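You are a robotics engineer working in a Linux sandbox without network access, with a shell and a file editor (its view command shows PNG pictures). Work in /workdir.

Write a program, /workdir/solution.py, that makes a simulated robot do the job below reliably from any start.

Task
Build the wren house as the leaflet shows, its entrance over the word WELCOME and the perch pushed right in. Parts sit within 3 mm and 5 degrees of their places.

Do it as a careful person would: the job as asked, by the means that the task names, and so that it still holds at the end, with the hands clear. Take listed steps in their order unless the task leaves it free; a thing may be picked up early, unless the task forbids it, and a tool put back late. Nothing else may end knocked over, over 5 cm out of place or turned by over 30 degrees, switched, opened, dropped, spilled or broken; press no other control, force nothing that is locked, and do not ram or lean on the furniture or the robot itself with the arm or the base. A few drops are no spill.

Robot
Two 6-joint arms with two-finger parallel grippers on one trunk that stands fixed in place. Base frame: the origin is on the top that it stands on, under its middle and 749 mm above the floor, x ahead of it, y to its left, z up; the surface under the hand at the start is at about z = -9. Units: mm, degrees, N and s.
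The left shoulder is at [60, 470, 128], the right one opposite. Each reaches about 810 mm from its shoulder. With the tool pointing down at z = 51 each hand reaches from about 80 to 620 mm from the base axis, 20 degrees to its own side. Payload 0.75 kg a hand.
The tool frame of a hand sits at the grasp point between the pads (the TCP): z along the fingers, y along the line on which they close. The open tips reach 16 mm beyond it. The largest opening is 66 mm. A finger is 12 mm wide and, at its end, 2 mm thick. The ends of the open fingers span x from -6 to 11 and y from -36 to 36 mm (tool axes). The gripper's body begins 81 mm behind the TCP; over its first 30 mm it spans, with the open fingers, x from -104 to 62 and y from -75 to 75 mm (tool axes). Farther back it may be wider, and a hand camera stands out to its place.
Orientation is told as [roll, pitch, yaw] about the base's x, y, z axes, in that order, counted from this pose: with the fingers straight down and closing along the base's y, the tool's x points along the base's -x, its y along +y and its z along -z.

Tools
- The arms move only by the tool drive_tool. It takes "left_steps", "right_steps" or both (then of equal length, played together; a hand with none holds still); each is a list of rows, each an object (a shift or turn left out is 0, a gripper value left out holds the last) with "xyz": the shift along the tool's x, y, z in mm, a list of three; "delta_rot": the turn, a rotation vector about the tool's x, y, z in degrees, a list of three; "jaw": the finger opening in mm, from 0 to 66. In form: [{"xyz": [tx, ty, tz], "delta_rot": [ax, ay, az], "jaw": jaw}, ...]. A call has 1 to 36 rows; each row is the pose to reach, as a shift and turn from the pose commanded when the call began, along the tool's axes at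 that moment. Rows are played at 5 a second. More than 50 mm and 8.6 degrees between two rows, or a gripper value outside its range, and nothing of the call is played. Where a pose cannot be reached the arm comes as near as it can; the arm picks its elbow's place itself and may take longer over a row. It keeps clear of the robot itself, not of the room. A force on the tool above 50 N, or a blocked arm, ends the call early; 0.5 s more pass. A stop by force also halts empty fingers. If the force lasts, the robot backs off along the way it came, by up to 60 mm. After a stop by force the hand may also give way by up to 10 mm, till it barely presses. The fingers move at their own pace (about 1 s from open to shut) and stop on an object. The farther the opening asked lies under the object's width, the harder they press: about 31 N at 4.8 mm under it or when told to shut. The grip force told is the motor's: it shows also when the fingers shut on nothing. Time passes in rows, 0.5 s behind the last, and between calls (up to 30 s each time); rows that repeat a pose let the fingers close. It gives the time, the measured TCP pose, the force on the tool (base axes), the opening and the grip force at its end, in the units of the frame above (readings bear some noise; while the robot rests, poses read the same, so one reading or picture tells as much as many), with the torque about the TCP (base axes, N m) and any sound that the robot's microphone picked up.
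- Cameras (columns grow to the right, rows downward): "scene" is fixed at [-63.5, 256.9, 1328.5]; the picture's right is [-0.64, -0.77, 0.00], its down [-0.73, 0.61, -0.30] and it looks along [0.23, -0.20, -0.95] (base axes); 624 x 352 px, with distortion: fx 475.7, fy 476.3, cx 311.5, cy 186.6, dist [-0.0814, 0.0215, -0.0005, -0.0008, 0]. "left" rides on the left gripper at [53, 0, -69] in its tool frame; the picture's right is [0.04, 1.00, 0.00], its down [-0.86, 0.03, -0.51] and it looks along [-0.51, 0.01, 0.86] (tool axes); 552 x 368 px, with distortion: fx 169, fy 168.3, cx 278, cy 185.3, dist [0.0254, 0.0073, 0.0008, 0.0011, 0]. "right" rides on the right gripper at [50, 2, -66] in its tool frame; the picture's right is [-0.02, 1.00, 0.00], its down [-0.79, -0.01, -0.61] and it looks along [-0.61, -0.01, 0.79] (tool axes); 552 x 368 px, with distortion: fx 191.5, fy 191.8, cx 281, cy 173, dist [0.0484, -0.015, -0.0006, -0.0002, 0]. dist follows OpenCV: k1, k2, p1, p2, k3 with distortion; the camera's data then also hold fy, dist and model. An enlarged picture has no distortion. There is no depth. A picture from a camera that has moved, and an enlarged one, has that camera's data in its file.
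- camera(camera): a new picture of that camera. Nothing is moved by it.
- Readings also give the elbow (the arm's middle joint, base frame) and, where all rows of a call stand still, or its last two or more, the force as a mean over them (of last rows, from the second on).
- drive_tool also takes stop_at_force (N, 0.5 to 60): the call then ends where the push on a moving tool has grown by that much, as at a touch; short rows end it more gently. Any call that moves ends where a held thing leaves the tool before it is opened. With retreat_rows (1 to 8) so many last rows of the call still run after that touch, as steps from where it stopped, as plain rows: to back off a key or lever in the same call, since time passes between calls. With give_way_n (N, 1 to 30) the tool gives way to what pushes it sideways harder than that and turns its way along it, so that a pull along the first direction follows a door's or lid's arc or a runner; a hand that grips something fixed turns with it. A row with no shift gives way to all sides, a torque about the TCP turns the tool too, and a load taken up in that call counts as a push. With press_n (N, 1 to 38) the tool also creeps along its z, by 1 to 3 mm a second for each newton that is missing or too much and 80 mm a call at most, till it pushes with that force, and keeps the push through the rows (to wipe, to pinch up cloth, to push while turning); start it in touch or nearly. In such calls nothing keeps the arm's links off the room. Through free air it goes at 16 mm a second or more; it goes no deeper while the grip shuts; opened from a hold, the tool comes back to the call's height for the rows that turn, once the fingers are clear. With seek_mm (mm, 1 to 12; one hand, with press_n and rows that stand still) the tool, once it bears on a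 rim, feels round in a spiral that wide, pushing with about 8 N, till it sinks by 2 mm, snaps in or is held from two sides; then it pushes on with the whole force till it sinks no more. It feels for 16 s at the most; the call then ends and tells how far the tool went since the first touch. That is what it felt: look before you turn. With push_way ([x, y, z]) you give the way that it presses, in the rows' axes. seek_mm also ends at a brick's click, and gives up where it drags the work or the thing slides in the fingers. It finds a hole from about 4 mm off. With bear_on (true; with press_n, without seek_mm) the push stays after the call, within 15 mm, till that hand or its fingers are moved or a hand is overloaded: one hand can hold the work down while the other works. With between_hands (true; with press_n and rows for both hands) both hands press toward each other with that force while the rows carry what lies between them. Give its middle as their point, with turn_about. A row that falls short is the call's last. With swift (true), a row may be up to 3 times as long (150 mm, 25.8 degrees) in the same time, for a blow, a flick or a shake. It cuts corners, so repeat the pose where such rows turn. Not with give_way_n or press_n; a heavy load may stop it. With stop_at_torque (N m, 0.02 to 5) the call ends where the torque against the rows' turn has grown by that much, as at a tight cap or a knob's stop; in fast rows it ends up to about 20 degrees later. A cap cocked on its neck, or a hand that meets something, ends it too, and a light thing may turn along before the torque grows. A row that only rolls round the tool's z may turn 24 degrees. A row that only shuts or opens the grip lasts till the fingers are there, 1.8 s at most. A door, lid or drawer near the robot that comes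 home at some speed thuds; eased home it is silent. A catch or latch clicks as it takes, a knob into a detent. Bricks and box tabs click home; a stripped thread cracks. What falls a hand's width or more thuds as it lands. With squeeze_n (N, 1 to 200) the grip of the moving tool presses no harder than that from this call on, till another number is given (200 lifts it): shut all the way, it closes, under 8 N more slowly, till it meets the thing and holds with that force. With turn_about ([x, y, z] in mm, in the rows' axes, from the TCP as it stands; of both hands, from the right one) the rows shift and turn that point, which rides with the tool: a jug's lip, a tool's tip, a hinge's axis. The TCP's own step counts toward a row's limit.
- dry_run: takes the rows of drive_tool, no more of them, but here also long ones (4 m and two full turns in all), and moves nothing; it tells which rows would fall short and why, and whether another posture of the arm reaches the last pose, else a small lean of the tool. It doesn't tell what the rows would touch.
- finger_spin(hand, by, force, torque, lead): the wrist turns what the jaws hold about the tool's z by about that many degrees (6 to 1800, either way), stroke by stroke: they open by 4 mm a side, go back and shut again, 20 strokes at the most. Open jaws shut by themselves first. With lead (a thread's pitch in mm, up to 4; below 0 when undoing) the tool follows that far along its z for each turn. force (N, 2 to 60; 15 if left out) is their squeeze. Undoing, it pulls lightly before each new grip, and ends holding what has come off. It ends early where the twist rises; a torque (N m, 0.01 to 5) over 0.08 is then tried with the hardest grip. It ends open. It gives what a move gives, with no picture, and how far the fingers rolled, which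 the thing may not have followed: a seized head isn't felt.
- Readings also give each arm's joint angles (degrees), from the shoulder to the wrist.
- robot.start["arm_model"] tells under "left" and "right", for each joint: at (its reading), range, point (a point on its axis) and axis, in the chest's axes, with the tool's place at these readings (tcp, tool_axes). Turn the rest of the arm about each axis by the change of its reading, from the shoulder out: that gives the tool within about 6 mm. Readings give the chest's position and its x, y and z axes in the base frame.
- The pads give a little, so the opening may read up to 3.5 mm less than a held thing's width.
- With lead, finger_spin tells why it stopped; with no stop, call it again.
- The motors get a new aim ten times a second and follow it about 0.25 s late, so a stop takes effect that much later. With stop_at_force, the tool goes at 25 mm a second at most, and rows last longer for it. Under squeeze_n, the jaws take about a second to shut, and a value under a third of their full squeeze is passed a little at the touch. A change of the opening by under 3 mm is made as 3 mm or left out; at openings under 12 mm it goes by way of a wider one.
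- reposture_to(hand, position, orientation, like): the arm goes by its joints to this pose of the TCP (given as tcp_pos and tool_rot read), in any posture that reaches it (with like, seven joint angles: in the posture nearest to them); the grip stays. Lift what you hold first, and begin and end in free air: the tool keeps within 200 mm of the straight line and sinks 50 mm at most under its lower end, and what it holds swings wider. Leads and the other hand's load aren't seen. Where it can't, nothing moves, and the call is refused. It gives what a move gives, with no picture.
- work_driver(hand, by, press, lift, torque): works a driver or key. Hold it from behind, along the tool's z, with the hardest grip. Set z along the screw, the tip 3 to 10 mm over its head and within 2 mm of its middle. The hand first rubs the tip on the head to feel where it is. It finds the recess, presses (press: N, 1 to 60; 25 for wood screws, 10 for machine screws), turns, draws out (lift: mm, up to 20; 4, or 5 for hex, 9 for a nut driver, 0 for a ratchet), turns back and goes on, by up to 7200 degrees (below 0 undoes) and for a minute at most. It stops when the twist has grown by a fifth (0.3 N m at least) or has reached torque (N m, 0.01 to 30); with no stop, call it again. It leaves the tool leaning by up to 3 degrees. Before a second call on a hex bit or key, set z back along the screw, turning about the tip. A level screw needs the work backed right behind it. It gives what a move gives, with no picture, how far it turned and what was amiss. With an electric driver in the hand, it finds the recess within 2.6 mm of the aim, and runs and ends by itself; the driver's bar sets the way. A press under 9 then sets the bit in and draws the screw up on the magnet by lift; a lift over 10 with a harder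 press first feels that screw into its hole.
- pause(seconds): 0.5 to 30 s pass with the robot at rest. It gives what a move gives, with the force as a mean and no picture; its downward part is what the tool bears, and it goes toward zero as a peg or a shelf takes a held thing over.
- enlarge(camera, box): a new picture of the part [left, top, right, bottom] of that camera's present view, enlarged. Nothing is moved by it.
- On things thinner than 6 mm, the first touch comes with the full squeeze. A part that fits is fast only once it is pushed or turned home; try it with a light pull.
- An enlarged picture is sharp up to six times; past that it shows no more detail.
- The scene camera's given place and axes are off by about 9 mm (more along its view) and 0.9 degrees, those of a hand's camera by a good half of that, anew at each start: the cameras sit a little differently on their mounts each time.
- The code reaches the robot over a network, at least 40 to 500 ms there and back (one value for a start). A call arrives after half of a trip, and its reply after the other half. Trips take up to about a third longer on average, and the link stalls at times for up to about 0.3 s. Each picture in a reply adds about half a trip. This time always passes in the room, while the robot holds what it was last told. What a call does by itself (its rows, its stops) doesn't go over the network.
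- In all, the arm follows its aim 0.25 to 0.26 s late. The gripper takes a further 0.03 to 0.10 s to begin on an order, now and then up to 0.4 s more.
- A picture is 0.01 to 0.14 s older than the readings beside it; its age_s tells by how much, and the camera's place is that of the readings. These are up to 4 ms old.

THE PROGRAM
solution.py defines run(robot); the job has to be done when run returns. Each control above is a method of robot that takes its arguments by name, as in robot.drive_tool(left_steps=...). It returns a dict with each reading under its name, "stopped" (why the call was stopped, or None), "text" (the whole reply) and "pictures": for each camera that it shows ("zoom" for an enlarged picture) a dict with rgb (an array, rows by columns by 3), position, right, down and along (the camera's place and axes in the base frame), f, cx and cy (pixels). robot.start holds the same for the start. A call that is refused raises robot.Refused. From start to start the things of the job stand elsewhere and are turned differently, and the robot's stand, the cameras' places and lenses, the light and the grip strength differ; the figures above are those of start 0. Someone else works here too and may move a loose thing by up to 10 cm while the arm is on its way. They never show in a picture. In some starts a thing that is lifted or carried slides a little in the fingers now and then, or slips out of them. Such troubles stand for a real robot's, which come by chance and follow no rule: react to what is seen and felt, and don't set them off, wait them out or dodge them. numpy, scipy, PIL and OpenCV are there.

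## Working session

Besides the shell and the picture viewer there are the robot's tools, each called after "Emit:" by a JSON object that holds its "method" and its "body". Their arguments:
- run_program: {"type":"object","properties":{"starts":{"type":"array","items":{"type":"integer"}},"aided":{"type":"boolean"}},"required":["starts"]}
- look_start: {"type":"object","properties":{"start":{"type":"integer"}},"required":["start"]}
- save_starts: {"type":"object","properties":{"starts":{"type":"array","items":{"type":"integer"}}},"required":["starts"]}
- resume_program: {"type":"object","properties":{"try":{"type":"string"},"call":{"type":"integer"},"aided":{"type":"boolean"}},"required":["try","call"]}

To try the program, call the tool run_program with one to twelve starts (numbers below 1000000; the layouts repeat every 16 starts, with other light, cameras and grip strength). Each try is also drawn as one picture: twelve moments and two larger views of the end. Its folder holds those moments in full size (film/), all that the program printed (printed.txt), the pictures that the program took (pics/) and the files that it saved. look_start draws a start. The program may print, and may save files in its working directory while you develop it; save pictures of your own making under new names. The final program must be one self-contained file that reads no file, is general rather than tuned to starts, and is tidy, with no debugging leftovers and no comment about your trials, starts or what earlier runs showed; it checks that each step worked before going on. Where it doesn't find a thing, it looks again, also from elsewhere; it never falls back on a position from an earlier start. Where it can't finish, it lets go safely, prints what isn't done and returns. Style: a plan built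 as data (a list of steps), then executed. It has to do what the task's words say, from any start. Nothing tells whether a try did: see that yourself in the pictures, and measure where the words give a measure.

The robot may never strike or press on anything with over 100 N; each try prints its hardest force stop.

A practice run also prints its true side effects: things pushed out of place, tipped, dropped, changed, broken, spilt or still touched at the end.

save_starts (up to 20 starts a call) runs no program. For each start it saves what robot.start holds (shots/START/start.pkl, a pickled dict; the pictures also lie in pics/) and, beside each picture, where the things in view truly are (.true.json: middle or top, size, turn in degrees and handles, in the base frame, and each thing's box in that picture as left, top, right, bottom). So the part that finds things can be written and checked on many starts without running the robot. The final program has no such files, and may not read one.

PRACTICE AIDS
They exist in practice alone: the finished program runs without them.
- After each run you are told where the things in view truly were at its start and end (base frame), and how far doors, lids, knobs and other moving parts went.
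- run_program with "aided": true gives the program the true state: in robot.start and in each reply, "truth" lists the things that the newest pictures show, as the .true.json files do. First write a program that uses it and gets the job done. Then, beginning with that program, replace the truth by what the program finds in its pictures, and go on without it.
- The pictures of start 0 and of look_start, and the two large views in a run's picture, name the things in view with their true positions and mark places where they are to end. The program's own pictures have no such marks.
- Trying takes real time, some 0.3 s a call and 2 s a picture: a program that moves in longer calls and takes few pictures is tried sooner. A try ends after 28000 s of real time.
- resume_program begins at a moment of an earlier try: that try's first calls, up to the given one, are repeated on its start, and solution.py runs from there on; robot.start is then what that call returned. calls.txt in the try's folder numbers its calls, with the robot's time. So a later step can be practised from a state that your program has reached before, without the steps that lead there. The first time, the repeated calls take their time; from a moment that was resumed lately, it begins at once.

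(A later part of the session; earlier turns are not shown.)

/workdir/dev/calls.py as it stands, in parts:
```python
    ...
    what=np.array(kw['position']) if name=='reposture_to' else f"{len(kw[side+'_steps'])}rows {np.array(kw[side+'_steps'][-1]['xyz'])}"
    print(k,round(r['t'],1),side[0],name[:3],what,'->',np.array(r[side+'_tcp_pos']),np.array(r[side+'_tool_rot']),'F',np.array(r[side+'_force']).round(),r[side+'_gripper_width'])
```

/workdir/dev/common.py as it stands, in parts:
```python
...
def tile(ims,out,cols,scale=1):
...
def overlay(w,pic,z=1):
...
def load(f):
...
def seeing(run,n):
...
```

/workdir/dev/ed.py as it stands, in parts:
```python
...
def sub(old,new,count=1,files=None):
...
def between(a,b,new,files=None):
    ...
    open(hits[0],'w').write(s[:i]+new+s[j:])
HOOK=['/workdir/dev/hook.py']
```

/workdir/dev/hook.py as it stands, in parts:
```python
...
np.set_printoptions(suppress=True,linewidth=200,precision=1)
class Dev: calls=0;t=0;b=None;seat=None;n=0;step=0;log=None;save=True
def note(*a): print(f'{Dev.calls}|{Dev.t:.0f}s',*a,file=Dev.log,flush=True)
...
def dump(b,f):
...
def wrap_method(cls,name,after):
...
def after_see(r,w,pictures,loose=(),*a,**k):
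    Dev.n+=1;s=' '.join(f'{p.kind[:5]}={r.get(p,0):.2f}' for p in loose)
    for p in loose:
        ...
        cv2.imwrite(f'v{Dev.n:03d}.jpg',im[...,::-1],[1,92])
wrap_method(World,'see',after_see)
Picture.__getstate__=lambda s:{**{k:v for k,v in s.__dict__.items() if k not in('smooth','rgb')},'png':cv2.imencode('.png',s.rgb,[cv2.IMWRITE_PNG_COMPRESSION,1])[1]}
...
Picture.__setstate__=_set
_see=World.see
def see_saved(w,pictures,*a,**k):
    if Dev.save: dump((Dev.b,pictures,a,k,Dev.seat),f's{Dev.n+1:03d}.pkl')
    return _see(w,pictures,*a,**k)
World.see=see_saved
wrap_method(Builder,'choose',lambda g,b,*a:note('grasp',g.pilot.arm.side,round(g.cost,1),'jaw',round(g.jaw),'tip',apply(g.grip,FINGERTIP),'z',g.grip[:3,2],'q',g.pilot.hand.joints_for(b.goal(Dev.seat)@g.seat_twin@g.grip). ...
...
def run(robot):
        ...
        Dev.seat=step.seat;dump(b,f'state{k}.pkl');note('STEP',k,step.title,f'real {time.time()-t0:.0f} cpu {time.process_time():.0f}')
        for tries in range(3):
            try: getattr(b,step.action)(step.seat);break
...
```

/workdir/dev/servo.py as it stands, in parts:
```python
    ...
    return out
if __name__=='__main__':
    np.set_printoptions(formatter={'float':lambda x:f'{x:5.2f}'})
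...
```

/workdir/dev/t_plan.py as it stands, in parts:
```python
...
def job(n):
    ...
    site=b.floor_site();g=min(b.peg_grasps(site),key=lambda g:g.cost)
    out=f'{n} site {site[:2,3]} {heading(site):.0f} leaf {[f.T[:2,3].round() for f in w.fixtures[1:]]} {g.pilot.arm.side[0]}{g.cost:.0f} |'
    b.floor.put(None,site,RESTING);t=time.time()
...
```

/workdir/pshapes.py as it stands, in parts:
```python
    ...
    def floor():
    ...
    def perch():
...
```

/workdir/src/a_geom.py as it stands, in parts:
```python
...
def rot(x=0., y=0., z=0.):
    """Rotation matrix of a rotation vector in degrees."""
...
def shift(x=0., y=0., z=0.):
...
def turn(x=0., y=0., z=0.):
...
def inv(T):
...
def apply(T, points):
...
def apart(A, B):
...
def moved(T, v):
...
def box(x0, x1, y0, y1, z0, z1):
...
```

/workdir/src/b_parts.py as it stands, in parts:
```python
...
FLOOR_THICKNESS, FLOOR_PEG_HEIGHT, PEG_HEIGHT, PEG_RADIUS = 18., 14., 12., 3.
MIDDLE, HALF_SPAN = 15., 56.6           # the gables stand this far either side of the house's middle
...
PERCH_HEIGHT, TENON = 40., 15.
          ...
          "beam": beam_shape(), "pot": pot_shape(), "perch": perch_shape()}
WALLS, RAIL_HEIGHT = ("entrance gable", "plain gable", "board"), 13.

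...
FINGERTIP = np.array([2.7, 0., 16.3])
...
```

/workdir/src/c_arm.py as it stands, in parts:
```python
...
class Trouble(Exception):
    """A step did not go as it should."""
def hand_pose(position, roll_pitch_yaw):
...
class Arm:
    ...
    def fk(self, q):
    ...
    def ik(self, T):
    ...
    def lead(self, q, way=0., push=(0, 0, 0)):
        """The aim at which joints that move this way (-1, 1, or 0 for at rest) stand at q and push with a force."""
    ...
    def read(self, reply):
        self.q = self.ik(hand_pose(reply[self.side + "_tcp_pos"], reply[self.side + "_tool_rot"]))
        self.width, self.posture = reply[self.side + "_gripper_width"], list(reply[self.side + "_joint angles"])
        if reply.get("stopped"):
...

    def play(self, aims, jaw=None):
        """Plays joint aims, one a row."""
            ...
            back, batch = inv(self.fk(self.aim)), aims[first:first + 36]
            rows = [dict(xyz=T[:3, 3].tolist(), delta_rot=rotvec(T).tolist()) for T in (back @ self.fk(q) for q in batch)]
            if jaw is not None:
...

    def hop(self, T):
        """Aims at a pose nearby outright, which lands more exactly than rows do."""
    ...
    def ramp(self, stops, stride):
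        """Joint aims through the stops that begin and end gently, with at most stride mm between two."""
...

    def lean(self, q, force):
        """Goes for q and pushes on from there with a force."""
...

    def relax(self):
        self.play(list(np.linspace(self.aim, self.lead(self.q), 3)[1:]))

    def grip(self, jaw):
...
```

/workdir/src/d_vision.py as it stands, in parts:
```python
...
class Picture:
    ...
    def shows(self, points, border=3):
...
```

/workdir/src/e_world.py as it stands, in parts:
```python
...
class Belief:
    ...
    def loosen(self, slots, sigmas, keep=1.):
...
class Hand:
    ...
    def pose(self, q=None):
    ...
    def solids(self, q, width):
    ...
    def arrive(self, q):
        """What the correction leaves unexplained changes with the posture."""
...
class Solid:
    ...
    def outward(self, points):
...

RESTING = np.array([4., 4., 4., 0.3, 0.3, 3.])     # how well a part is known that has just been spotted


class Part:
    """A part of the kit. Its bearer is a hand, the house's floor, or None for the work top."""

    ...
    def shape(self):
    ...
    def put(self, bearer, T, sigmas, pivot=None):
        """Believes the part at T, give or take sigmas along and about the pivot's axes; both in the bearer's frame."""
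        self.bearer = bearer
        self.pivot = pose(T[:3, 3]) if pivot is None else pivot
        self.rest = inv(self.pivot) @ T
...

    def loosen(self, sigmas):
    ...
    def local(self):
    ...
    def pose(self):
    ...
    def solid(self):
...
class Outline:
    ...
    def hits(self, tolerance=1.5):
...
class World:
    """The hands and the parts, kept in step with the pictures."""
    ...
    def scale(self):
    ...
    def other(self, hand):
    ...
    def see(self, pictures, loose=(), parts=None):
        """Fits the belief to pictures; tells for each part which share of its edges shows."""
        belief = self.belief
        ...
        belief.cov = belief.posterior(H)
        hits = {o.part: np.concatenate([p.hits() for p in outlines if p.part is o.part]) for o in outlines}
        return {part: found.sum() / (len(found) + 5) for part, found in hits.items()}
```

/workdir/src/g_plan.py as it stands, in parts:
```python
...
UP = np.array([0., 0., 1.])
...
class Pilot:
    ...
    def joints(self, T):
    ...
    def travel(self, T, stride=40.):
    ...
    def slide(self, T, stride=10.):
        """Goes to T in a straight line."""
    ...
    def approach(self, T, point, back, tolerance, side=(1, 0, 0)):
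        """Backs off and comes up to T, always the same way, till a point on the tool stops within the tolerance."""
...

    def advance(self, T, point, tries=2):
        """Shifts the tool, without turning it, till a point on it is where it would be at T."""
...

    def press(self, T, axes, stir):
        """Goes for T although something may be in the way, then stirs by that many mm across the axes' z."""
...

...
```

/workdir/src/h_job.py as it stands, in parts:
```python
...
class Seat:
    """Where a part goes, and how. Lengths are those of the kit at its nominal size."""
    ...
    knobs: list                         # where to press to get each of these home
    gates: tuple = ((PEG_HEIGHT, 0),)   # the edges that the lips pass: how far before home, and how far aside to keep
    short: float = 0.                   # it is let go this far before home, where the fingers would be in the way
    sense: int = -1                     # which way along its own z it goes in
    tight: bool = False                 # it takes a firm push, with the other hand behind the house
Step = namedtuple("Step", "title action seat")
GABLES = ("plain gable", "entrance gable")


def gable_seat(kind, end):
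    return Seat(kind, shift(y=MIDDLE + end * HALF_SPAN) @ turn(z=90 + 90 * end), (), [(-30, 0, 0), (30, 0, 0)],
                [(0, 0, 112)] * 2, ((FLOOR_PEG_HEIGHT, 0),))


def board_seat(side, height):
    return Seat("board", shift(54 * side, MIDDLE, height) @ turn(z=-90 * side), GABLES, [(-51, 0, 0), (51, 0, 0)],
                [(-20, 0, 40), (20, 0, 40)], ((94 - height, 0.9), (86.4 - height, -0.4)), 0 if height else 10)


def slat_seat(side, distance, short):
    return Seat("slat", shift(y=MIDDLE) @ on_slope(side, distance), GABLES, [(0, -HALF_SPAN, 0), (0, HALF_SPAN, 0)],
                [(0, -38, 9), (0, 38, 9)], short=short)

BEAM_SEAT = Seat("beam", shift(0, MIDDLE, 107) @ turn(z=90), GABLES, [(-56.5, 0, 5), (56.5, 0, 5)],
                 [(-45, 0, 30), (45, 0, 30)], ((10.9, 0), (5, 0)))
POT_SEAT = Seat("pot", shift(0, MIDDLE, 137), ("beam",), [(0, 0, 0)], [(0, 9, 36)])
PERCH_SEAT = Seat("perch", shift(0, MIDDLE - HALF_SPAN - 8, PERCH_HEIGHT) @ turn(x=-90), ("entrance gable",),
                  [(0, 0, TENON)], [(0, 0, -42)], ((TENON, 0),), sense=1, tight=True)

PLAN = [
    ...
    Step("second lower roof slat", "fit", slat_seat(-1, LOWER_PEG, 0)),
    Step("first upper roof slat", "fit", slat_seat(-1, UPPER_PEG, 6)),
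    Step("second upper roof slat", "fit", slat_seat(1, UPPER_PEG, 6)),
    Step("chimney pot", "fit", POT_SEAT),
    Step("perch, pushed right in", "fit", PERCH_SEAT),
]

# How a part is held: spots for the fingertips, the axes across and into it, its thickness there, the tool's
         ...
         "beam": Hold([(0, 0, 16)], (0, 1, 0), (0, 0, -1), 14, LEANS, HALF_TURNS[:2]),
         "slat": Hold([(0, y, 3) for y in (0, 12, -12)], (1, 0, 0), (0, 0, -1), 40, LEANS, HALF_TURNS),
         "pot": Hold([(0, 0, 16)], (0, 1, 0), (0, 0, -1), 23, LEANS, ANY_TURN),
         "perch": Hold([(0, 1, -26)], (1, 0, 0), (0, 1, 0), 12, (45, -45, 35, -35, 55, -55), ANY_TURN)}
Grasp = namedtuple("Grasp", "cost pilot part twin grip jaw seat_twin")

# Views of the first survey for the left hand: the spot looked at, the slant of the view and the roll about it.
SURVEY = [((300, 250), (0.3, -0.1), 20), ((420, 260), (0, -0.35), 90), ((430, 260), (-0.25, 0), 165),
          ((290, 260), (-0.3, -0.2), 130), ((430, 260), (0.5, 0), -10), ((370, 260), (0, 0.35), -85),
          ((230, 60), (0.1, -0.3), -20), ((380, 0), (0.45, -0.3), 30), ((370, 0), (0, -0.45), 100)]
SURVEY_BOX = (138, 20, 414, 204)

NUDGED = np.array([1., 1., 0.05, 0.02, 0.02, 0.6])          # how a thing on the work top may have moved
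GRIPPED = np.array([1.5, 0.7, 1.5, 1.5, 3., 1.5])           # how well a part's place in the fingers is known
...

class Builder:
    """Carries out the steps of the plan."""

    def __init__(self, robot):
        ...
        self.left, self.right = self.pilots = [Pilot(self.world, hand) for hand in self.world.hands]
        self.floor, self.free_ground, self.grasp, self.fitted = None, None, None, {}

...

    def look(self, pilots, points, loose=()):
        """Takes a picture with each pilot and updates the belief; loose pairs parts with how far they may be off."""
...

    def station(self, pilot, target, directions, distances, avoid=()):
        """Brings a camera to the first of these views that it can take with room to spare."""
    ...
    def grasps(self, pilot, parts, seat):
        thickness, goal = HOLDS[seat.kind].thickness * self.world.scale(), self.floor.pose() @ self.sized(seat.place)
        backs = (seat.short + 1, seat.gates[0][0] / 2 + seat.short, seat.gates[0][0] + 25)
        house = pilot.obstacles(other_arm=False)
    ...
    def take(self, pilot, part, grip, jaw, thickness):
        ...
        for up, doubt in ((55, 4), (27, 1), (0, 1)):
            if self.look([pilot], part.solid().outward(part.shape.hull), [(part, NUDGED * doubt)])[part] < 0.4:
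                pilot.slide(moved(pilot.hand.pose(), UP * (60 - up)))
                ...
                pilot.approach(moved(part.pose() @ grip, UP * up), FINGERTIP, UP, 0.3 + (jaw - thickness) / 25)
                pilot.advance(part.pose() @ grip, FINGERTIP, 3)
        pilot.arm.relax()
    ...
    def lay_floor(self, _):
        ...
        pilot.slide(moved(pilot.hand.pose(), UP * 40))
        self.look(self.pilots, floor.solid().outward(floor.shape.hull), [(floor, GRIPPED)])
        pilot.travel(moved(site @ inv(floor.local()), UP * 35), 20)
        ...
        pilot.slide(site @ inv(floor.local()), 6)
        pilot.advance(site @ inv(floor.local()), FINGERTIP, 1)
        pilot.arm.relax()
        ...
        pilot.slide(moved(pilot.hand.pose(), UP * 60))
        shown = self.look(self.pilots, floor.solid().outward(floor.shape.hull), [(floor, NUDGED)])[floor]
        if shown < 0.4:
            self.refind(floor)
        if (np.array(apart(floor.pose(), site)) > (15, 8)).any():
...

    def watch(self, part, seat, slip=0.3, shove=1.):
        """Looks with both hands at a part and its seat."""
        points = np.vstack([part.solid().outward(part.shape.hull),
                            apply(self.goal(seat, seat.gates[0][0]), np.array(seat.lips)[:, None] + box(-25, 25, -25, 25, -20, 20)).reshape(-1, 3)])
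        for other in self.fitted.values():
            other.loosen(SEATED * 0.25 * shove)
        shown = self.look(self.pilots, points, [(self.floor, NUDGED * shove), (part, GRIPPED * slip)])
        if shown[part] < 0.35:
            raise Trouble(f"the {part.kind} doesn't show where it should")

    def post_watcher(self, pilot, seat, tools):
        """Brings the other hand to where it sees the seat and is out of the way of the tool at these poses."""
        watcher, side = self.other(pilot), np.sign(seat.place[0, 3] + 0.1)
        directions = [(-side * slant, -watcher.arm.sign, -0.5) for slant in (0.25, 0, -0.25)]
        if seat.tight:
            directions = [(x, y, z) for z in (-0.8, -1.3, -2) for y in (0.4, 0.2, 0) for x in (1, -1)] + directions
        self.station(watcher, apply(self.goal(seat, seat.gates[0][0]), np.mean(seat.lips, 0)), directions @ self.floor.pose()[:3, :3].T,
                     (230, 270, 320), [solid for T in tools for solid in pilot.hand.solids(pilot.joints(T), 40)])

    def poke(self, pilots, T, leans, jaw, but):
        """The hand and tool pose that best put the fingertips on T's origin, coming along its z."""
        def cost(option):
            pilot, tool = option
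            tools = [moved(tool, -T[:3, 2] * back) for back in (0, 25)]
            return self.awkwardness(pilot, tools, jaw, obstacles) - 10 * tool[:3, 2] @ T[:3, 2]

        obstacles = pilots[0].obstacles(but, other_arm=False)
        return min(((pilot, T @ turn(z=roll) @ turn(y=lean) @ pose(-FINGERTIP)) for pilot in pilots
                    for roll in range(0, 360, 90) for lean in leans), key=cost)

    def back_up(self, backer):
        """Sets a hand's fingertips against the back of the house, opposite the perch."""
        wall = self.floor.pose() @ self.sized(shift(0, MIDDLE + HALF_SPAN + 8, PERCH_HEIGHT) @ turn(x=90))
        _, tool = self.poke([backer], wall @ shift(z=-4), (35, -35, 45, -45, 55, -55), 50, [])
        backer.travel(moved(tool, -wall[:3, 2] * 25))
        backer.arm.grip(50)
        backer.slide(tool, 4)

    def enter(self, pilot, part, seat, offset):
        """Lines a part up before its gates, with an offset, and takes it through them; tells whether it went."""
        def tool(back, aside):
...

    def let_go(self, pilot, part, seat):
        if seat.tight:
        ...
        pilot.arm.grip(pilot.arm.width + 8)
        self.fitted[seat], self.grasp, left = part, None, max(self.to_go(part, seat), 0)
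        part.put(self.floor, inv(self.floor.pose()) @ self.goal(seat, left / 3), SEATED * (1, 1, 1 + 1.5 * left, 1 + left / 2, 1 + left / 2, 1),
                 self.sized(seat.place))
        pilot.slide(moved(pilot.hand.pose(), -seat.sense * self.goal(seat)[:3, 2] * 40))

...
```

```bash
cd /workdir && python3 - <<'E'
import cv2,numpy as np
ims=[cv2.imread(f'runs/023_start0/v{n}.jpg')[:,552:] for n in (186,187,188,189,190,191,193,195)]
M=np.vstack([np.hstack(ims[:4]),np.hstack(ims[4:])]);cv2.imwrite('pics/a.png',cv2.resize(M,None,fx=.7,fy=.7,interpolation=cv2.INTER_AREA))
E
python3 dev/calls.py 023_start0 1069 1098
```

```text
1069 1208.0 r rep [ 261.3 -106.1   70. ] -> [ 258.4 -112.2   64. ] [ -31.2   35.4 -105. ] F [ -8. -10.   4.] 10.8
1070 1208.8 r rep [ 260.8 -104.9   70.1] -> [ 258.5 -112.1   63.9] [ -31.1   35.4 -105. ] F [ -7. -11.   3.] 10.8
1073 1211.6 r dri 7rows [11.3 -3.1 -5.3] -> [ 260.1 -109.6   65.3] [ -31.2   35.3 -105.8] F [-1. -7. -6.] 10.8
1074 1213.6 l dri 7rows [-12.   -1.6  -3.3] -> [267.6  87.4  68. ] [ -6.6 -56.4 -79.9] F [ 2.  6. -8.] 49.8
1077 1216.2 r dri 6rows [7.5 2.9 6.6] -> [ 265.2 -102.8   70.4] [ -29.7   35.8 -103.9] F [-10. -19.   0.] 10.8
1078 1217.6 l dri 4rows [ 3.   3.9 -1.4] -> [271.1  88.8  68.5] [ -6.5 -56.6 -79.5] F [ 0.  5. -3.] 49.8
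1081 1220.3 r dri 6rows [ 4.8  2.5 -1.5] -> [274.1 -99.3  72.8] [ -30.1   38.8 -105.5] F [  1. -13.   2.] 10.8
1082 1221.7 l dri 4rows [-2.5  3.  -1.2] -> [277.   92.6  67.7] [ -6.8 -56.4 -78.3] F [-0.  9. -4.] 49.8
1085 1224.5 r dri 7rows [6.2 2.2 1.5] -> [278.1 -96.2  73.6] [ -31.8   42.2 -109.4] F [  1. -15.   0.] 10.8
1086 1226.2 l dri 5rows [-0.4  5.7 -2.3] -> [282.8  95.6  69.1] [ -6.9 -56.8 -77.5] F [-0. 10. -5.] 49.8
1089 1229.4 r dri 8rows [4.8 2.4 1. ] -> [284.5 -93.   74.9] [ -34.2   46.5 -114.3] F [  2. -15.   2.] 11.0
1090 1231.0 l dri 5rows [-1.9  5.5 -2.7] -> [288.5  98.7  69.8] [ -7.2 -57.  -76.5] F [-2. 13. -5.] 49.8
1093 1233.8 r dri 6rows [5.  5.1 2.9] -> [293.4 -88.3  75.1] [ -35.9   49.5 -117.3] F [ -1. -16.   2.] 10.8
1094 1235.5 l dri 5rows [-1.6  5.3 -2.4] -> [294.6 101.8  71.6] [ -7.5 -57.6 -75.6] F [-5. 15. -4.] 49.8
1097 1238.8 r dri 9rows [4.9 6.7 2.7] -> [301.6 -83.3  75.7] [ -40.6   54.2 -123.2] F [  1. -16.   3.] 10.8
1098 1240.4 l dri 5rows [-2.8  5.9 -2.9] -> [299.5 104.7  73.1] [ -8.1 -58.1 -74.5] F [-4. 13. -6.] 49.8
```

View /workdir/pics/a.png

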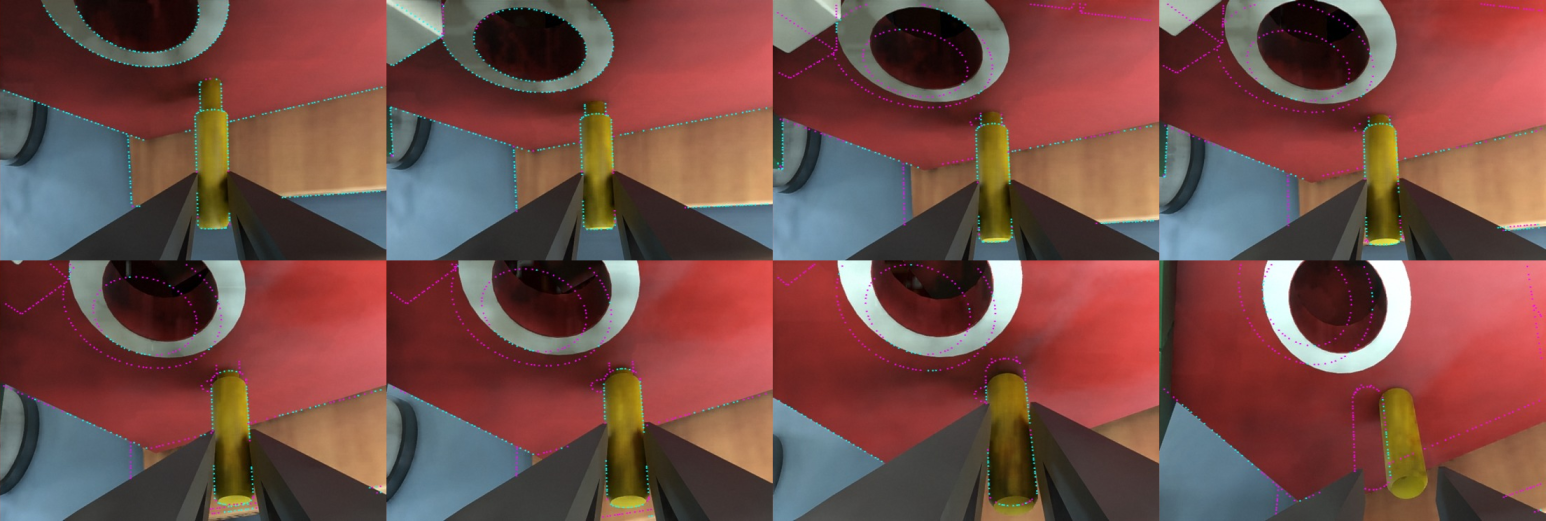

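```bash
cd /workdir && cp -r src src_023 && cd dev && cat > /tmp/e1.py <<'E'
import sys;sys.path.insert(0,'/workdir/dev')
from ed import *
# ---- tracking
sub('''RESTING = np.array([4., 4., 4., 0.3, 0.3, 3.])     # how well a part is known that has just been spotted
''','''RESTING = np.array([4., 4., 4., 0.3, 0.3, 3.])          # how well a part is known that has just been spotted
NUDGED = np.array([1., 1., 0.05, 0.02, 0.02, 0.6])      # how a thing on the work top may have moved
GRIPPED = np.array([1.5, 0.7, 1.5, 1.5, 3., 1.5])       # how well a part's place in the fingers is known
SEATED = np.array([0.3, 0.3, 0.3, 0.3, 0.3, 0.3])       # the play of a part in its seat
''')
between('NUDGED = np.array([1., 1., 0.05, 0.02, 0.02, 0.6])          # how','\nclass Builder','')
sub('''        self.bearer = bearer
        self.pivot''','''        self.bearer, self.shown = bearer, 0.85
        self.pivot''')
between('''        hits = {o.part: np.concatenate''',None,'''        hits = defaultdict(list)
        for outline in outlines:
            for owner in (outline.part, outline.part.bearer):
                hits[owner].extend(outline.hits())
        return defaultdict(float, {part: sum(found) / (len(found) + 5) for part, found in hits.items()})

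    def track(self, pictures, doubts):
        """Follows parts that may have moved so many times as far as usual, and farther if they then show less well."""
        belief, tries = self.belief, []
        for picture in pictures:
            picture.hand.arrive(picture.q)
        mean, cov, poor = belief.mean, belief.cov, []
        for wide in (0, 3, 8):
            belief.mean, belief.cov = mean.copy(), cov.copy()
            for part, doubt in doubts.items():
                more = wide * (part in poor)
                part.loosen(GRIPPED * (doubt + more) if part.bearer else NUDGED * (doubt + more) + 0.6 * bool(more))
                for rider in self.parts:
                    if rider.bearer is part:
                        rider.loosen(SEATED / 4 * (doubt + min(more, 3)) * (1, 1, 1, 1 + 2 * (rider.kind in GABLES), 1, 1))
            shown = self.see(pictures, list(doubts))
            tries.append((sum(shown[part] for part in doubts) - 0.03 * np.sqrt(wide), belief.mean, belief.cov, shown))
            poor += [part for part in doubts if shown[part] < part.shown - 0.12]
            if all(shown[part] >= part.shown - 0.12 for part in poor):
                break
        _, belief.mean, belief.cov, shown = max(tries, key=lambda result: result[0])
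        for part in doubts:
            part.shown = max((part.shown + shown[part]) / 2, 0.7)
        return shown
''',files=['/workdir/src/e_world.py'])
sub('tells for each part which share of its edges shows.','tells for each part, with all it bears, which share of the edges shows.')
sub('''WALLS, RAIL_HEIGHT = ("entrance gable", "plain gable", "board"), 13.''','''GABLES = ("plain gable", "entrance gable")
WALLS, RAIL_HEIGHT = (*GABLES, "board"), 13.''')
sub('''GABLES = ("plain gable", "entrance gable")


def gable_seat''','''

def gable_seat''')
between('    def look(self, pilots','    def station','''    def look(self, pilots, points, doubts):
        """Takes a picture of some points with each pilot and follows the doubted parts in them."""
        return self.world.track([pilot.picture(None if pilot is self.backer else points) for pilot in pilots], doubts)

    def check(self, pilots, part, doubt=1.):
        """Looks at a part and tells whether it shows."""
        return self.look(pilots, part.solid().outward(part.shape.hull), {part: doubt})[part] > 0.45

''')
sub('if self.look([pilot], part.solid().outward(part.shape.hull), [(part, NUDGED * doubt)])[part] < 0.4:','if not self.check([pilot], part, doubt):')
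sub('''        shown = self.look(self.pilots, floor.solid().outward(floor.shape.hull), [(floor, NUDGED)])[floor]
        if shown < 0.4:
''','''        if not self.check(self.pilots, floor):
''')
sub('self.look(self.pilots, floor.solid().outward(floor.shape.hull), [(floor, GRIPPED)])','self.check(self.pilots, floor)',2)
sub('self.floor, self.free_ground, self.grasp, self.fitted = None, None, None, {}','self.floor = self.free_ground = self.grasp = self.backer = None\n        self.fitted, self.lost = {}, []')
# ---- seats
between('    gates: tuple = ((PEG_HEIGHT, 0),)','    short: float','''    way: tuple = ((16, 0), (7.5, 0))    # its stations on the way in: how far before home, and how far aside
''')
sub('((FLOOR_PEG_HEIGHT, 0),))','((18, 0), (9.5, 0)))')
between('def board_seat','def slat_seat','''def board_seat(side, height):
    """It comes down between the roof pegs, which centre it, and then goes against the grooves' higher, inner walls."""
    way = tuple((z - height, aside) for z, aside in ((100, 4), (88.7, 4), (88.7, -1.3), (82, -1.6)))
    return Seat("board", shift(54 * side, MIDDLE, height) @ turn(z=-90 * side), GABLES, [(-51, 0, 0), (51, 0, 0)],
                [(-20, 0, 40), (20, 0, 40)], way, 0 if height else 10)


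''')
sub('((10.9, 0), (5, 0)))','((15, 0), (7, 0), (1, 0)))')
sub('((TENON, 0),), sense=1, tight=True)','((19, 0), (10.5, 0)), short=6, sense=1, tight=True)')
sub('UPPER_PEG, 6))','UPPER_PEG, 8))',2)
sub('Hold([(0, y, 3) for y','Hold([(0, y, 3.7) for y')
sub('seat.gates[0][0] / 2 + seat.short, seat.gates[0][0] + 25)','seat.way[0][0] / 2 + seat.short, seat.way[0][0] + 21)')
sub('''    Step("perch, pushed right in", "fit", PERCH_SEAT),
''','''    Step("perch, pushed right in", "fit", PERCH_SEAT),
    Step("look the house over", "inspect", None),
''')
between('    def advance(self','    def press','''    def advance(self, T, point, way, tries=2):
        """Shifts the tool, without turning it, till a point on it has come as far along a way as it would at T."""
        arm, goal = self.arm, apply(self.arm.fk(self.joints(T)), point)
        for _ in range(tries):
            miss = goal - apply(arm.fk(arm.q), point)
            if miss @ way > 0.9:
                arm.hop(moved(arm.fk(arm.aim), miss))

''')
sub('pilot.advance(part.pose() @ grip, FINGERTIP, 3)','pilot.advance(part.pose() @ grip, FINGERTIP, -UP, 3)')
sub('pilot.advance(site @ inv(floor.local()), FINGERTIP, 1)','pilot.advance(site @ inv(floor.local()), FINGERTIP, -UP, 1)')
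between('    def lean(self','    def relax','''    def lean(self, q, force, way=0.):
        """Stands at q and pushes from there with a force."""
        self.play(self.ramp([self.aim, self.lead(q, way, force)], 4))

''')
between('    def watch(self',None,'''    def watch(self, part, seat, slip=0.3, shove=1.):
        """Looks with both hands at a part and its seat."""
        mouth = apply(self.goal(seat, seat.way[1][0] + 4), np.array(seat.lips)[:, None] + box(-25, 25, -25, 25, -20, 20))
        points = np.vstack([part.solid().outward(part.shape.hull), *mouth])
        shown = self.look(self.pilots, points, {self.floor: shove, part: slip})
        if shown[self.floor] < 0.45:
            self.lost.append(self.floor)
            raise Trouble("the house doesn't show where it should")
        if shown[part] < 0.4:
            raise Trouble(f"the {part.kind} doesn't show where it should")

    def post_watcher(self, pilot, seat, tools):
        """Brings the other hand to where it sees the seat and is out of the way of the tool at these poses."""
        watcher, side, self.backer = self.other(pilot), np.sign(seat.place[0, 3] + 0.1), None
        directions = [(-side * slant, -watcher.arm.sign, -0.5) for slant in (0.25, 0, -0.25)]
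        if seat.tight:
            directions = [(x, y, z) for z in (-0.8, -1.3, -2) for y in (0.4, 0.2, 0) for x in (1, -1)] + directions
        self.station(watcher, apply(self.goal(seat, seat.way[1][0] + 4), np.mean(seat.lips, 0)), directions @ self.floor.pose()[:3, :3].T,
                     (230, 270, 320), [solid for T in tools for solid in pilot.hand.solids(pilot.joints(T), 40)])

    def poke(self, pilots, T, touches, jaw, but):
        """The hand and tool pose that best touch T's origin in one of these ways, coming along its z."""
        def cost(option):
            pilot, tool = option
            tools = [moved(tool, -T[:3, 2] * back) for back in (0, 25)]
            return self.awkwardness(pilot, tools, jaw, obstacles) - 10 * tool[:3, 2] @ T[:3, 2] + 3 * tool[2, 2]

        obstacles = pilots[0].obstacles(but, other_arm=False)
        return min(((pilot, T @ turn(z=roll) @ touch) for pilot in pilots for roll in range(0, 360, 30) for touch in touches), key=cost)

    def back_up(self, backer):
        """Sets a hand's fingertips against the back of the house, opposite the perch."""
        wall = self.floor.pose() @ self.sized(shift(0, MIDDLE + HALF_SPAN + 8, PERCH_HEIGHT) @ turn(x=90))
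        _, tool = self.poke([backer], wall @ shift(z=-3), tip_touches((35, -35, 45, -45, 55, -55)), 50, [])
        if backer is self.backer:
            backer.slide(moved(tool, -wall[:3, 2] * 25))
        else:
            backer.travel(moved(tool, -wall[:3, 2] * 25))
            backer.arm.grip(50)
        backer.slide(tool, 4)
        self.backer = backer

    def enter(self, pilot, part, seat, offset):
        """Lines a part up, with an offset, and takes it through its stations; tells whether it went."""
        def tool(back, aside):
            return self.goal(seat, back, aside) @ pose(offset) @ inv(part.local())

        axes, lip = self.goal(seat)[:3, :3], apply(part.local(), np.mean(seat.lips, 0) * self.world.scale())
        for _ in range(4):
            before = pilot.arm.aim
            pilot.approach(tool(*seat.way[0]), lip, -seat.sense * axes[:, 2], seat.leeway, axes[:, 1])
            if pilot.arm.aim is before:
                break
            self.watch(part, seat, 0.15)
        for (_, was), (back, aside) in zip(seat.way, seat.way[1:]):
            if aside != was:
                pilot.slide(tool(back, aside), 3)
            pilot.advance(tool(back + (aside != was), aside), lip, seat.sense * axes[:, 2])
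            self.watch(part, seat, 0.5, 2.)
            if self.to_go(part, seat) > back + 2.5 and self.slant(part, seat) < 2.5:
                self.urge(pilot, tool(max(back - 2.5, seat.short - 1), aside), seat, 1)
                self.watch(part, seat, 0.5, 2.)
            if self.to_go(part, seat) > back + 2.5 or self.slant(part, seat) > 3.5:
                return False
        return True

    def urge(self, pilot, tool, seat, effort):
        """Presses on toward a pose of the tool; into a tight seat, with the other hand pressing back."""
        axes = self.goal(seat)[:3, :3]
        if not seat.tight:
            return pilot.press(tool, axes, min(effort, 2))
        force, backer = axes[:, 2] * seat.sense * (3 + 4 * effort), self.backer.arm
        start, end, stand = pilot.arm.q, pilot.joints(tool), backer.q
        for share in (0.25, 0.5, 0.75, 1):
            pilot.arm.lean(start + share * (end - start), share * force, np.clip((end - start) / 0.2, -1, 1))
            backer.lean(stand, -share * force)
        end, stand = pilot.arm.q, backer.q
        for share in (0.5, 0):
            pilot.arm.lean(end, share * force)
            backer.lean(stand, -share * force)

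    def insert(self, pilot, part, seat):
        """Takes a held part into its seat."""
        first, aside = seat.way[0]
        self.post_watcher(pilot, seat, [self.goal(seat, back) @ inv(part.local()) for back in (0, first + 21)])
        pilot.travel(self.goal(seat, first + 18, aside) @ inv(part.local()), 30)
        self.watch(part, seat, 1.)
        offset = np.zeros(3)
        for tries in range(8):
            pilot.slide(self.goal(seat, first + 6, aside) @ inv(part.local()), 6)
            self.watch(part, seat, 0.3, 1. + bool(tries))
            if seat.tight:
                self.back_up(self.other(pilot))
                self.watch(part, seat, 0.1, 2.)
            if self.enter(pilot, part, seat, offset):
                break
            sunk = -self.lips(part, seat)[:, 2] @ (seat.lips - np.mean(seat.lips, 0))
            offset = 0.15 * tries * rot(z=137.5 * tries)[1] + (seat.kind == "board") * np.clip(sunk / 200, -0.6, 0.6)
            pilot.slide(moved(pilot.hand.pose(), -seat.sense * self.goal(seat)[:3, 2] * (first + 8 - self.lips(part, seat)[:, 2].min())))
        else:
            raise Trouble(f"the {part.kind} won't go in")
        for effort in range(3):
            if self.to_go(part, seat) < seat.short * 1.3 + 1.2 or self.slant(part, seat) > 10:
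                break
            self.urge(pilot, self.goal(seat, seat.short - 1 if seat.short else -1 - 2 * effort) @ inv(part.local()), seat, effort)
            self.watch(part, seat, 0.5, 2.)

    def let_go(self, pilot, part, seat):
        pilot.arm.relax()
        pilot.arm.grip(pilot.arm.width + 8)
        self.fitted[seat], self.grasp, left = part, None, max(self.to_go(part, seat), 0)
        part.put(self.floor, inv(self.floor.pose()) @ self.goal(seat, left if seat.tight else left / 3),
                 SEATED * (1, 1, 1 + 1.5 * left, 1 + left / 2, 1 + left / 2, 1), self.sized(seat.place))
        pilot.slide(moved(pilot.hand.pose(), -seat.sense * self.goal(seat)[:3, 2] * 40))

    def tamp(self, part, seat, effort):
        """Presses with shut fingers on the end of a part that isn't home."""
        knob = self.sized(pose(seat.knobs[self.lips(part, seat)[:, 2].argmax()], rot(x=90 - 90 * seat.sense)))
        pilots = [pilot for pilot in self.pilots if pilot is not self.backer]
        pilot, tool = self.poke(pilots, self.goal(seat) @ knob, BACK_TOUCHES if seat.tight else tip_touches(LEANS[:5]), 0, [part])
        back = -seat.sense * self.goal(seat)[:3, 2]
        start = moved(tool, back * (self.to_go(part, seat) + 30))
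        if seat.tight:
            self.back_up(self.other(pilot))
        else:
            self.post_watcher(pilot, seat, [tool, start])
        pilot.travel(start)
        pilot.arm.grip(0)
        pilot.slide(moved(tool, back * (self.to_go(part, seat) + 2)), 6)
        self.urge(pilot, moved(tool, -back * (1 + 2 * effort)), seat, 3 + 1.5 * effort if seat.tight else effort)
        pilot.slide(start)
        pilot.arm.grip(10 if seat.tight else 40)

    def fit(self, seat):
        if seat not in self.fitted:
            if not self.grasp:
                grasp = self.choose(seat)
                self.take(grasp.pilot, grasp.part, grasp.twin @ grasp.grip, grasp.jaw, HOLDS[seat.kind].thickness * self.world.scale())
                grasp.part.put(grasp.pilot.hand, grasp.part.local() @ grasp.twin @ inv(grasp.seat_twin), GRIPPED, pose(FINGERTIP))
                self.grasp = grasp
                grasp.pilot.slide(moved(grasp.pilot.hand.pose(), UP * 45))
            self.insert(self.grasp.pilot, self.grasp.part, seat)
            self.let_go(self.grasp.pilot, self.grasp.part, seat)
        part = self.fitted[seat]
        self.watch(part, seat, 0.3, 2.)
        for effort in range(3):
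            if self.to_go(part, seat) < (0.6 if seat.tight else 1.3):
                break
            self.tamp(part, seat, effort)
            self.settle(part, seat, self.to_go(part, seat) / 2)
            self.watch(part, seat, 0.3, 4.)
        if self.to_go(part, seat) > 1.5:
            raise Trouble(f"the {part.kind} won't go home")

    def inspect(self, _):
        """Looks at the finished house from four sides."""
        self.backer = None
        for slant in (0.7, -0.7):
            for pilot in self.pilots:
                directions = [(slant * k, -pilot.arm.sign, -0.5) for k in (1, 0.7, 0.4, 0)] @ self.floor.pose()[:3, :3].T
                self.station(pilot, apply(self.floor.pose(), (0, MIDDLE, 70)), directions, (270, 320))
            self.look(self.pilots, np.vstack([part.solid().outward(part.shape.hull) for part in self.world.parts]), {self.floor: 6})
        for seat, part in self.fitted.items():
            middle = pose(part.shape.middle)
            mm, degrees = apart(part.pose() @ middle, self.floor.pose() @ self.sized(seat.place) @ middle)
            if mm > 2.5 or degrees > 4:
                raise Trouble(f"the {part.kind} sits {mm:.1f} mm and {degrees:.1f} degrees off")

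    # ---- when something has gone wrong

    def recover(self):
        """Finds again what has left the fingers or its place."""
        for pilot in self.pilots:
            for part in pilot.load():
                pilot.arm.grip(0)
                if pilot.arm.width < 2.5:
                    part.put(None, moved(part.pose(), UP * (self.world.table - part.solid().middle[2])), RESTING)
                    self.lost.append(part)
                    self.grasp = None
                    pilot.slide(moved(pilot.hand.pose(), UP * 60))
                    pilot.arm.grip(40)
        while self.lost:
            self.refind(self.lost[-1])
            self.lost.pop()

    def carry_out(self, step):
        """Does a step, trying again after trouble; tells what stood in the way if it can't be done."""
        for _ in range(5):
            try:
                self.recover()
                return getattr(self, step.action)(step.seat)
            except (Trouble, self.world.robot.Refused) as trouble:
                obstacle = str(trouble)
        return obstacle

    def withdraw(self):
        for pilot in self.pilots:
            with suppress(Trouble, self.world.robot.Refused):
                self.park(pilot)


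def run(robot):
    builder = Builder(robot)
    for done, step in enumerate(PLAN):
        obstacle = builder.carry_out(step)
        if obstacle:
            print(f"Stopped: {obstacle}. Not done: " + "; ".join(step.title for step in PLAN[done:]))
            break
    builder.withdraw()
''',files=['/workdir/src/h_job.py'])
sub('''        self.fitted[seat], self.grasp, left = part, None, max(self.to_go(part, seat), 0)
        part.put(self.floor, inv(self.floor.pose()) @ self.goal(seat, left if seat.tight else left / 3),
                 SEATED * (1, 1, 1 + 1.5 * left, 1 + left / 2, 1 + left / 2, 1), self.sized(seat.place))
''','''        self.settle(part, seat, max(self.to_go(part, seat), 0) / (1 if seat.tight else 3))
        self.fitted[seat], self.grasp = part, None
''')
sub('''    def let_go(self''','''    def settle(self, part, seat, back):
        """Believes a part in its seat, about so far before home."""
        part.put(self.floor, inv(self.floor.pose()) @ self.goal(seat, back), SEATED + back * np.array([0, 0, 1.3, 0.4, 0.4, 0]),
                 self.sized(seat.place))

    def let_go(self''')
sub('''    def watch(self''','''    def slant(self, part, seat):
        return np.ptp(self.lips(part, seat)[:, 2])

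    def watch(self''')
sub('''    sense: int = -1 ''','''    leeway: float = 0.55                # how exactly it has to be lined up
    sense: int = -1 ''')
sub('((15, 0), (7, 0), (1, 0)))','((15, 0), (7, 0), (1, 0)), leeway=0.4)')
sub('short=6, sense=1','short=6, leeway=0.4, sense=1')
sub('''Grasp = namedtuple("Grasp", "cost pilot part twin grip jaw seat_twin")
''','''Grasp = namedtuple("Grasp", "cost pilot part twin grip jaw seat_twin")


def tip_touches(leans):
    return [turn(y=lean) @ pose(-FINGERTIP) for lean in leans]


BACK_TOUCHES = [turn(x=57 * side) @ shift(-2.7, -9.6 * side, 1.7) for side in (-1, 1)]     # with a shut finger's flat back
''')
# hook
sub("wrap_method(World,'see',after_see)","wrap_method(World,'track',after_see)",files=HOOK)
sub("_see=World.see","_see=World.track",files=HOOK);sub("World.see=see_saved","World.track=see_saved",files=HOOK)
sub("s=' '.join(f'{p.kind[:5]}={r.get(p,0):.2f}' for p in loose)","s='W'*(Dev.sees-1)+' '.join(f'{p.kind[:5]}={r.get(p,0):.2f}' for p in loose)",files=HOOK)
sub("    return _see(w,pictures,*a,**k)","    Dev.sees=0;return _see(w,pictures,*a,**k)\nwrap_method(World,'see',lambda *a:setattr(Dev,'sees',Dev.sees+1))",files=HOOK)
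sub("class Dev: calls=0;","class Dev: sees=0;calls=0;",files=HOOK)
between("        for tries in range(3):",None,'''        try: e=b.carry_out(step)
        except Exception: note(traceback.format_exc());print(traceback.format_exc()[-600:]);return
        if e: print('FAILED step',k,e);note('FAILED',e);break
    else:
        dump(b,f'state{k+1}.pkl');note('END')
        note('OFF',' '.join('%s %.1f/%.1f'%(p.kind[:3],*apart(p.pose()@pose(p.shape.middle),b.floor.pose()@b.sized(s.place)@pose(p.shape.middle))) for s,p in b.fitted.items()))
    b.withdraw()
def _init(s,*a):
    if Dev.log: note('TROUBLE',*a)
Trouble.__init__=_init
''',files=HOOK)
E
python3 /tmp/e1.py && cd .. && grep -n "gates" src/*.py; cat > dev/t_track.py <<'E'
from common import *
ims=[]
for a in sys.argv[1:]:
    run,n=a.split(':');b,pics,args,kw,seat=seeing(run,int(n));w=b.world
    for p in w.parts: p.__dict__.setdefault('shown',.85)
    d=args[0] if isinstance(args[0],dict) else {p:0.01 for p in args[0]}
    t=time.time();r=w.track(pics,d);part=list(d)[-1]
    print(a,[round(r[p],2) for p in d],b.lips(part,seat).ravel() if seat and part.bearer else '',round(time.time()-t,1))
    ims+=[cv2.resize(overlay(w,p),(552,372)) for p in pics]
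tile(ims,'a',4,.7)
E
cd dev && python3 t_track.py 023_start4:43 023_start4:44 023_start11:153 023_start0:188 023_start1:133 023_start11:155
```

```text
023_start4:43 [np.float32(0.75), np.float32(0.91)] [12.87  1.9  55.71  7.88  3.21 86.16] 0.7
023_start4:44 [np.float32(0.76), np.float32(0.32)] [17.52  2.88 84.85  5.41  6.15 38.39] 1.2
023_start11:153 [np.float32(0.48), np.float32(0.86)] [ 0.71 -3.51  0.67] 1.1
023_start0:188 [np.float32(0.89), np.float32(0.85)] [ 0.92 -1.9   6.29] 0.7
023_start1:133 [np.float32(0.39), np.float32(0.92)] [-3.57 -2.17 31.21 -3.62 -2.18 31.97] 1.8
023_start11:155 [np.float32(0.15), np.float32(0.86)] [  4.82 -10.05   1.11] 1.1
```

View /workdir/pics/a.png

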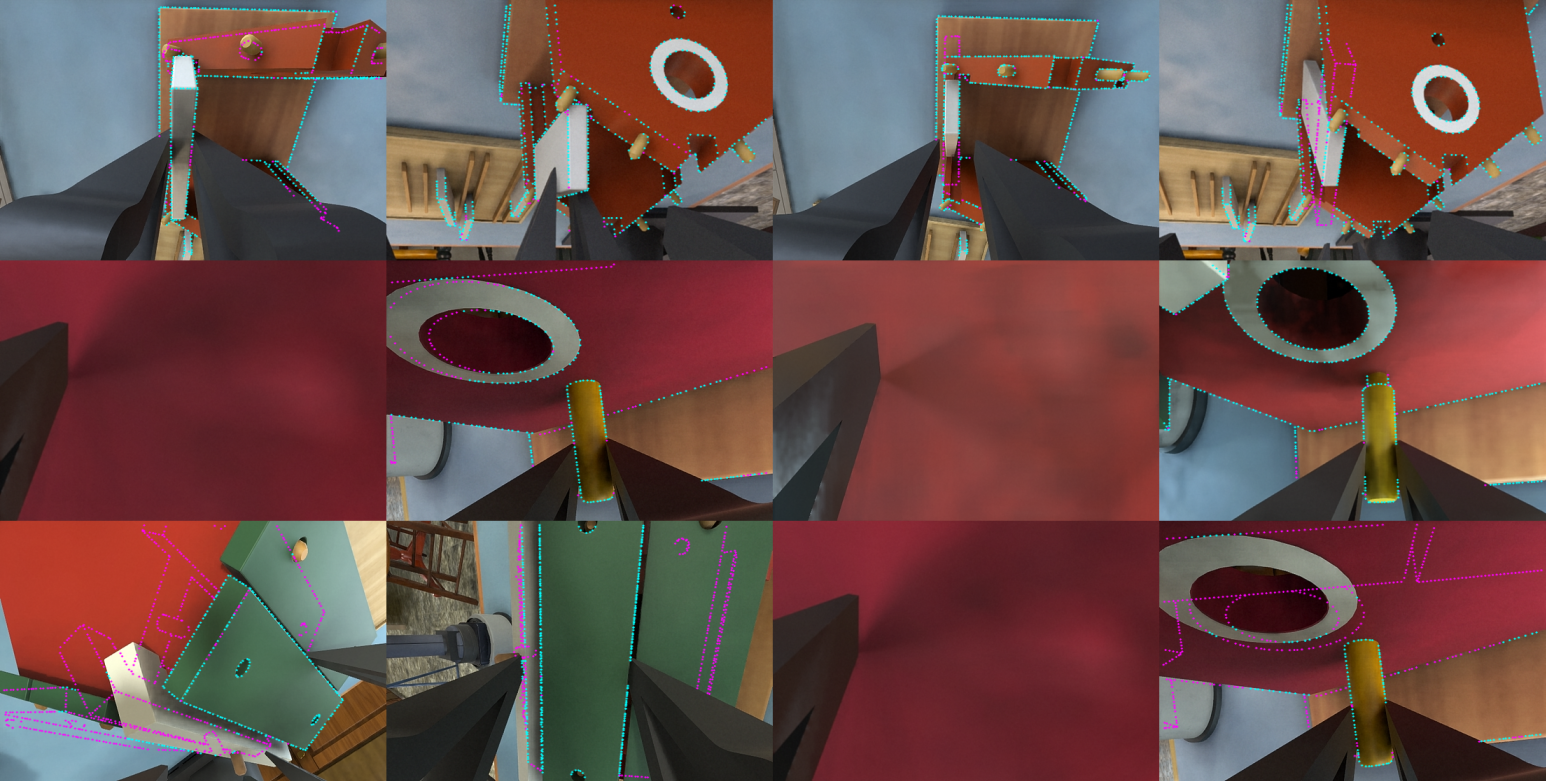

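```bash
cd /workdir/dev && cat t_plan.py; cat > /tmp/e2.py <<'E'
import sys;sys.path.insert(0,'/workdir/dev')
from ed import *
sub('''        if shown[self.floor] < 0.45:
            self.lost.append(self.floor)
''','''        if shown[self.floor] < 0.45 and not (self.backer and self.grasp):
            self.lost += [self.floor] * (not self.fitted)
''')
E
python3 /tmp/e2.py; cat > t_ideal.py <<'E'
"ideal robot: python3 t_ideal.py run/stateK.pkl K"
from common import *
import traceback
class Fake:
    class Refused(Exception): pass
    def __init__(s,b): s.b=b;s.arms={p.arm.side:p.arm for p in b.pilots};s.n=0
    def reply(s,side,T,jaw=None):
        a=s.arms[side];aim=a.ik(T);q=a.q.copy();s.n+=1
        for _ in range(4): q=np.clip(a.q,aim-(a.lead(q,1)-q),aim-(a.lead(q,-1)-q))
        T=a.fk(q);w=a.width if jaw is None else jaw
        if jaw==0: w=s.thick
        return {side+'_tcp_pos':T[:3,3],side+'_tool_rot':Rotation.from_matrix(T[:3,:3]@np.diag([-1.,1,-1])).as_euler('xyz',degrees=True),side+'_gripper_width':w,side+'_joint angles':[0]*7}
    def drive_tool(s,**kw):
        (k,rows),=kw.items();side=k[:-6];a=s.arms[side]
        return s.reply(side,a.fk(a.aim)@pose(rows[-1]['xyz'],rot(*rows[-1]['delta_rot'])),rows[0].get('jaw'))
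    def reposture_to(s,hand,position,orientation,like): return s.reply(hand,hand_pose(position,orientation))
def ideal(b,first,verbose=True):
    r=Fake(b);b.world.robot=r
    for k,v in dict(backer=None,lost=[]).items(): b.__dict__.setdefault(k,v)
    for a in r.arms.values(): a.robot=r
    state={'tamped':False}
    def look(pilots,points,doubts):
        for s,p in b.fitted.items():
            if not s.tight or state['tamped']: p.put(b.floor,b.sized(s.place),SEATED)
        return defaultdict(lambda:1.)
    b.look=look;tamp=b.tamp;poke=b.poke;choose=b.choose;out=[]
    def t(*a): tamp(*a);state['tamped']=True
    def pk(pilots,T,touches,jaw,but):
        p,tool=poke(pilots,T,touches,jaw,but);out.append(f"poke:{p.arm.side[0]}{b.awkwardness(p,[tool],jaw,p.obstacles(but,False)):.0f}z{tool[:3,2].round(1)}");return p,tool
    def ch(*a):
        g=choose(*a);out.append(f'{g.pilot.arm.side[0]}{g.cost:.0f}');return g
    b.tamp,b.poke,b.choose=t,pk,ch
    for k,step in list(enumerate(PLAN))[first:]:
        r.thick=(HOLDS[step.seat.kind].thickness*b.world.scale() if step.seat else 6)-1
        try: getattr(b,step.action)(step.seat)
        except Trouble as e: out.append(f'TROUBLE {k} {e} {[f.name for f in traceback.extract_tb(e.__traceback__)][1:]}');break
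    else:
        for p in b.pilots: b.park(p)
    print(' '.join(dict.fromkeys(out) if 0 else out),'calls',r.n,flush=True)
if __name__=='__main__':
    for f in sys.argv[2:]: ideal(load(f'{f}/state{sys.argv[1]}.pkl'),int(sys.argv[1]))
E
time python3 t_ideal.py 1 023_start0 023_start11 023_start1 023_start4
```

```text
from common import *
def job(n):
    t=time.time();b=Builder(fakerobot(n));w=b.world;V=sum(survey_pics(w,n),[]);b.tour=lambda:V;b.survey(None)
    site=b.floor_site();g=min(b.peg_grasps(site),key=lambda g:g.cost)
    out=f'{n} site {site[:2,3]} {heading(site):.0f} leaf {[f.T[:2,3].round() for f in w.fixtures[1:]]} {g.pilot.arm.side[0]}{g.cost:.0f} |'
    b.floor.put(None,site,RESTING);t=time.time()
    for st in PLAN[2:]:
        try: g=b.choose(st.seat)
        except Trouble: out+=' FAIL';continue
        lean=np.degrees(np.arccos(np.clip(g.grip[:3,2]@HOLDS[st.seat.kind].down,-1,1)))
        out+=f' {g.pilot.arm.side[0]}{g.cost:.0f}/{lean:.0f}';g.part.put(b.floor,b.sized(st.seat.place),SEATED)
    return out+f' {time.time()-t:.0f}s',np.clip(b.free_ground*4+100,0,255).astype(np.uint8)[::-1,::-1]
from multiprocessing import Pool
R=Pool(2).map(job,range(12))
for r in R:print(r[0])
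tile([r[1] for r in R],'a',4,.7)
l4 l5 l5 l6 l1 l2 r2 r6 r7 r8 r9 r2 r5 poke:l9z[-0.  -0.8 -0.6] poke:r1z[-0.4  0.5 -0.7] poke:l9z[-0.  -0.8 -0.6] calls 386
l1 l3 l6 l6 l1 l2 r2 r7 r9 r8 r9 r3 r5 poke:l9z[-0.  -0.8 -0.6] poke:r1z[-0.4  0.5 -0.7] poke:l9z[-0.  -0.8 -0.6] TROUBLE 15 the left hand finds no free way ['inspect', 'station', 'travel', 'route'] calls 364
l1 l3 l5 l5 l3 l2 r2 r7 r8 r7 r10 r3 r5 poke:l9z[-0.  -0.8 -0.6] poke:r1z[-0.4  0.5 -0.7] poke:l9z[-0.  -0.8 -0.6] calls 384
l1 l3 l5 l5 l1 l2 r2 r7 r8 r8 r8 r2 r7 poke:l9z[-0.  -0.8 -0.6] poke:r1z[-0.4  0.5 -0.7] poke:l9z[-0.  -0.8 -0.6] calls 374
real	2m55.541s
user	2m53.566s
sys	0m0.103s
```

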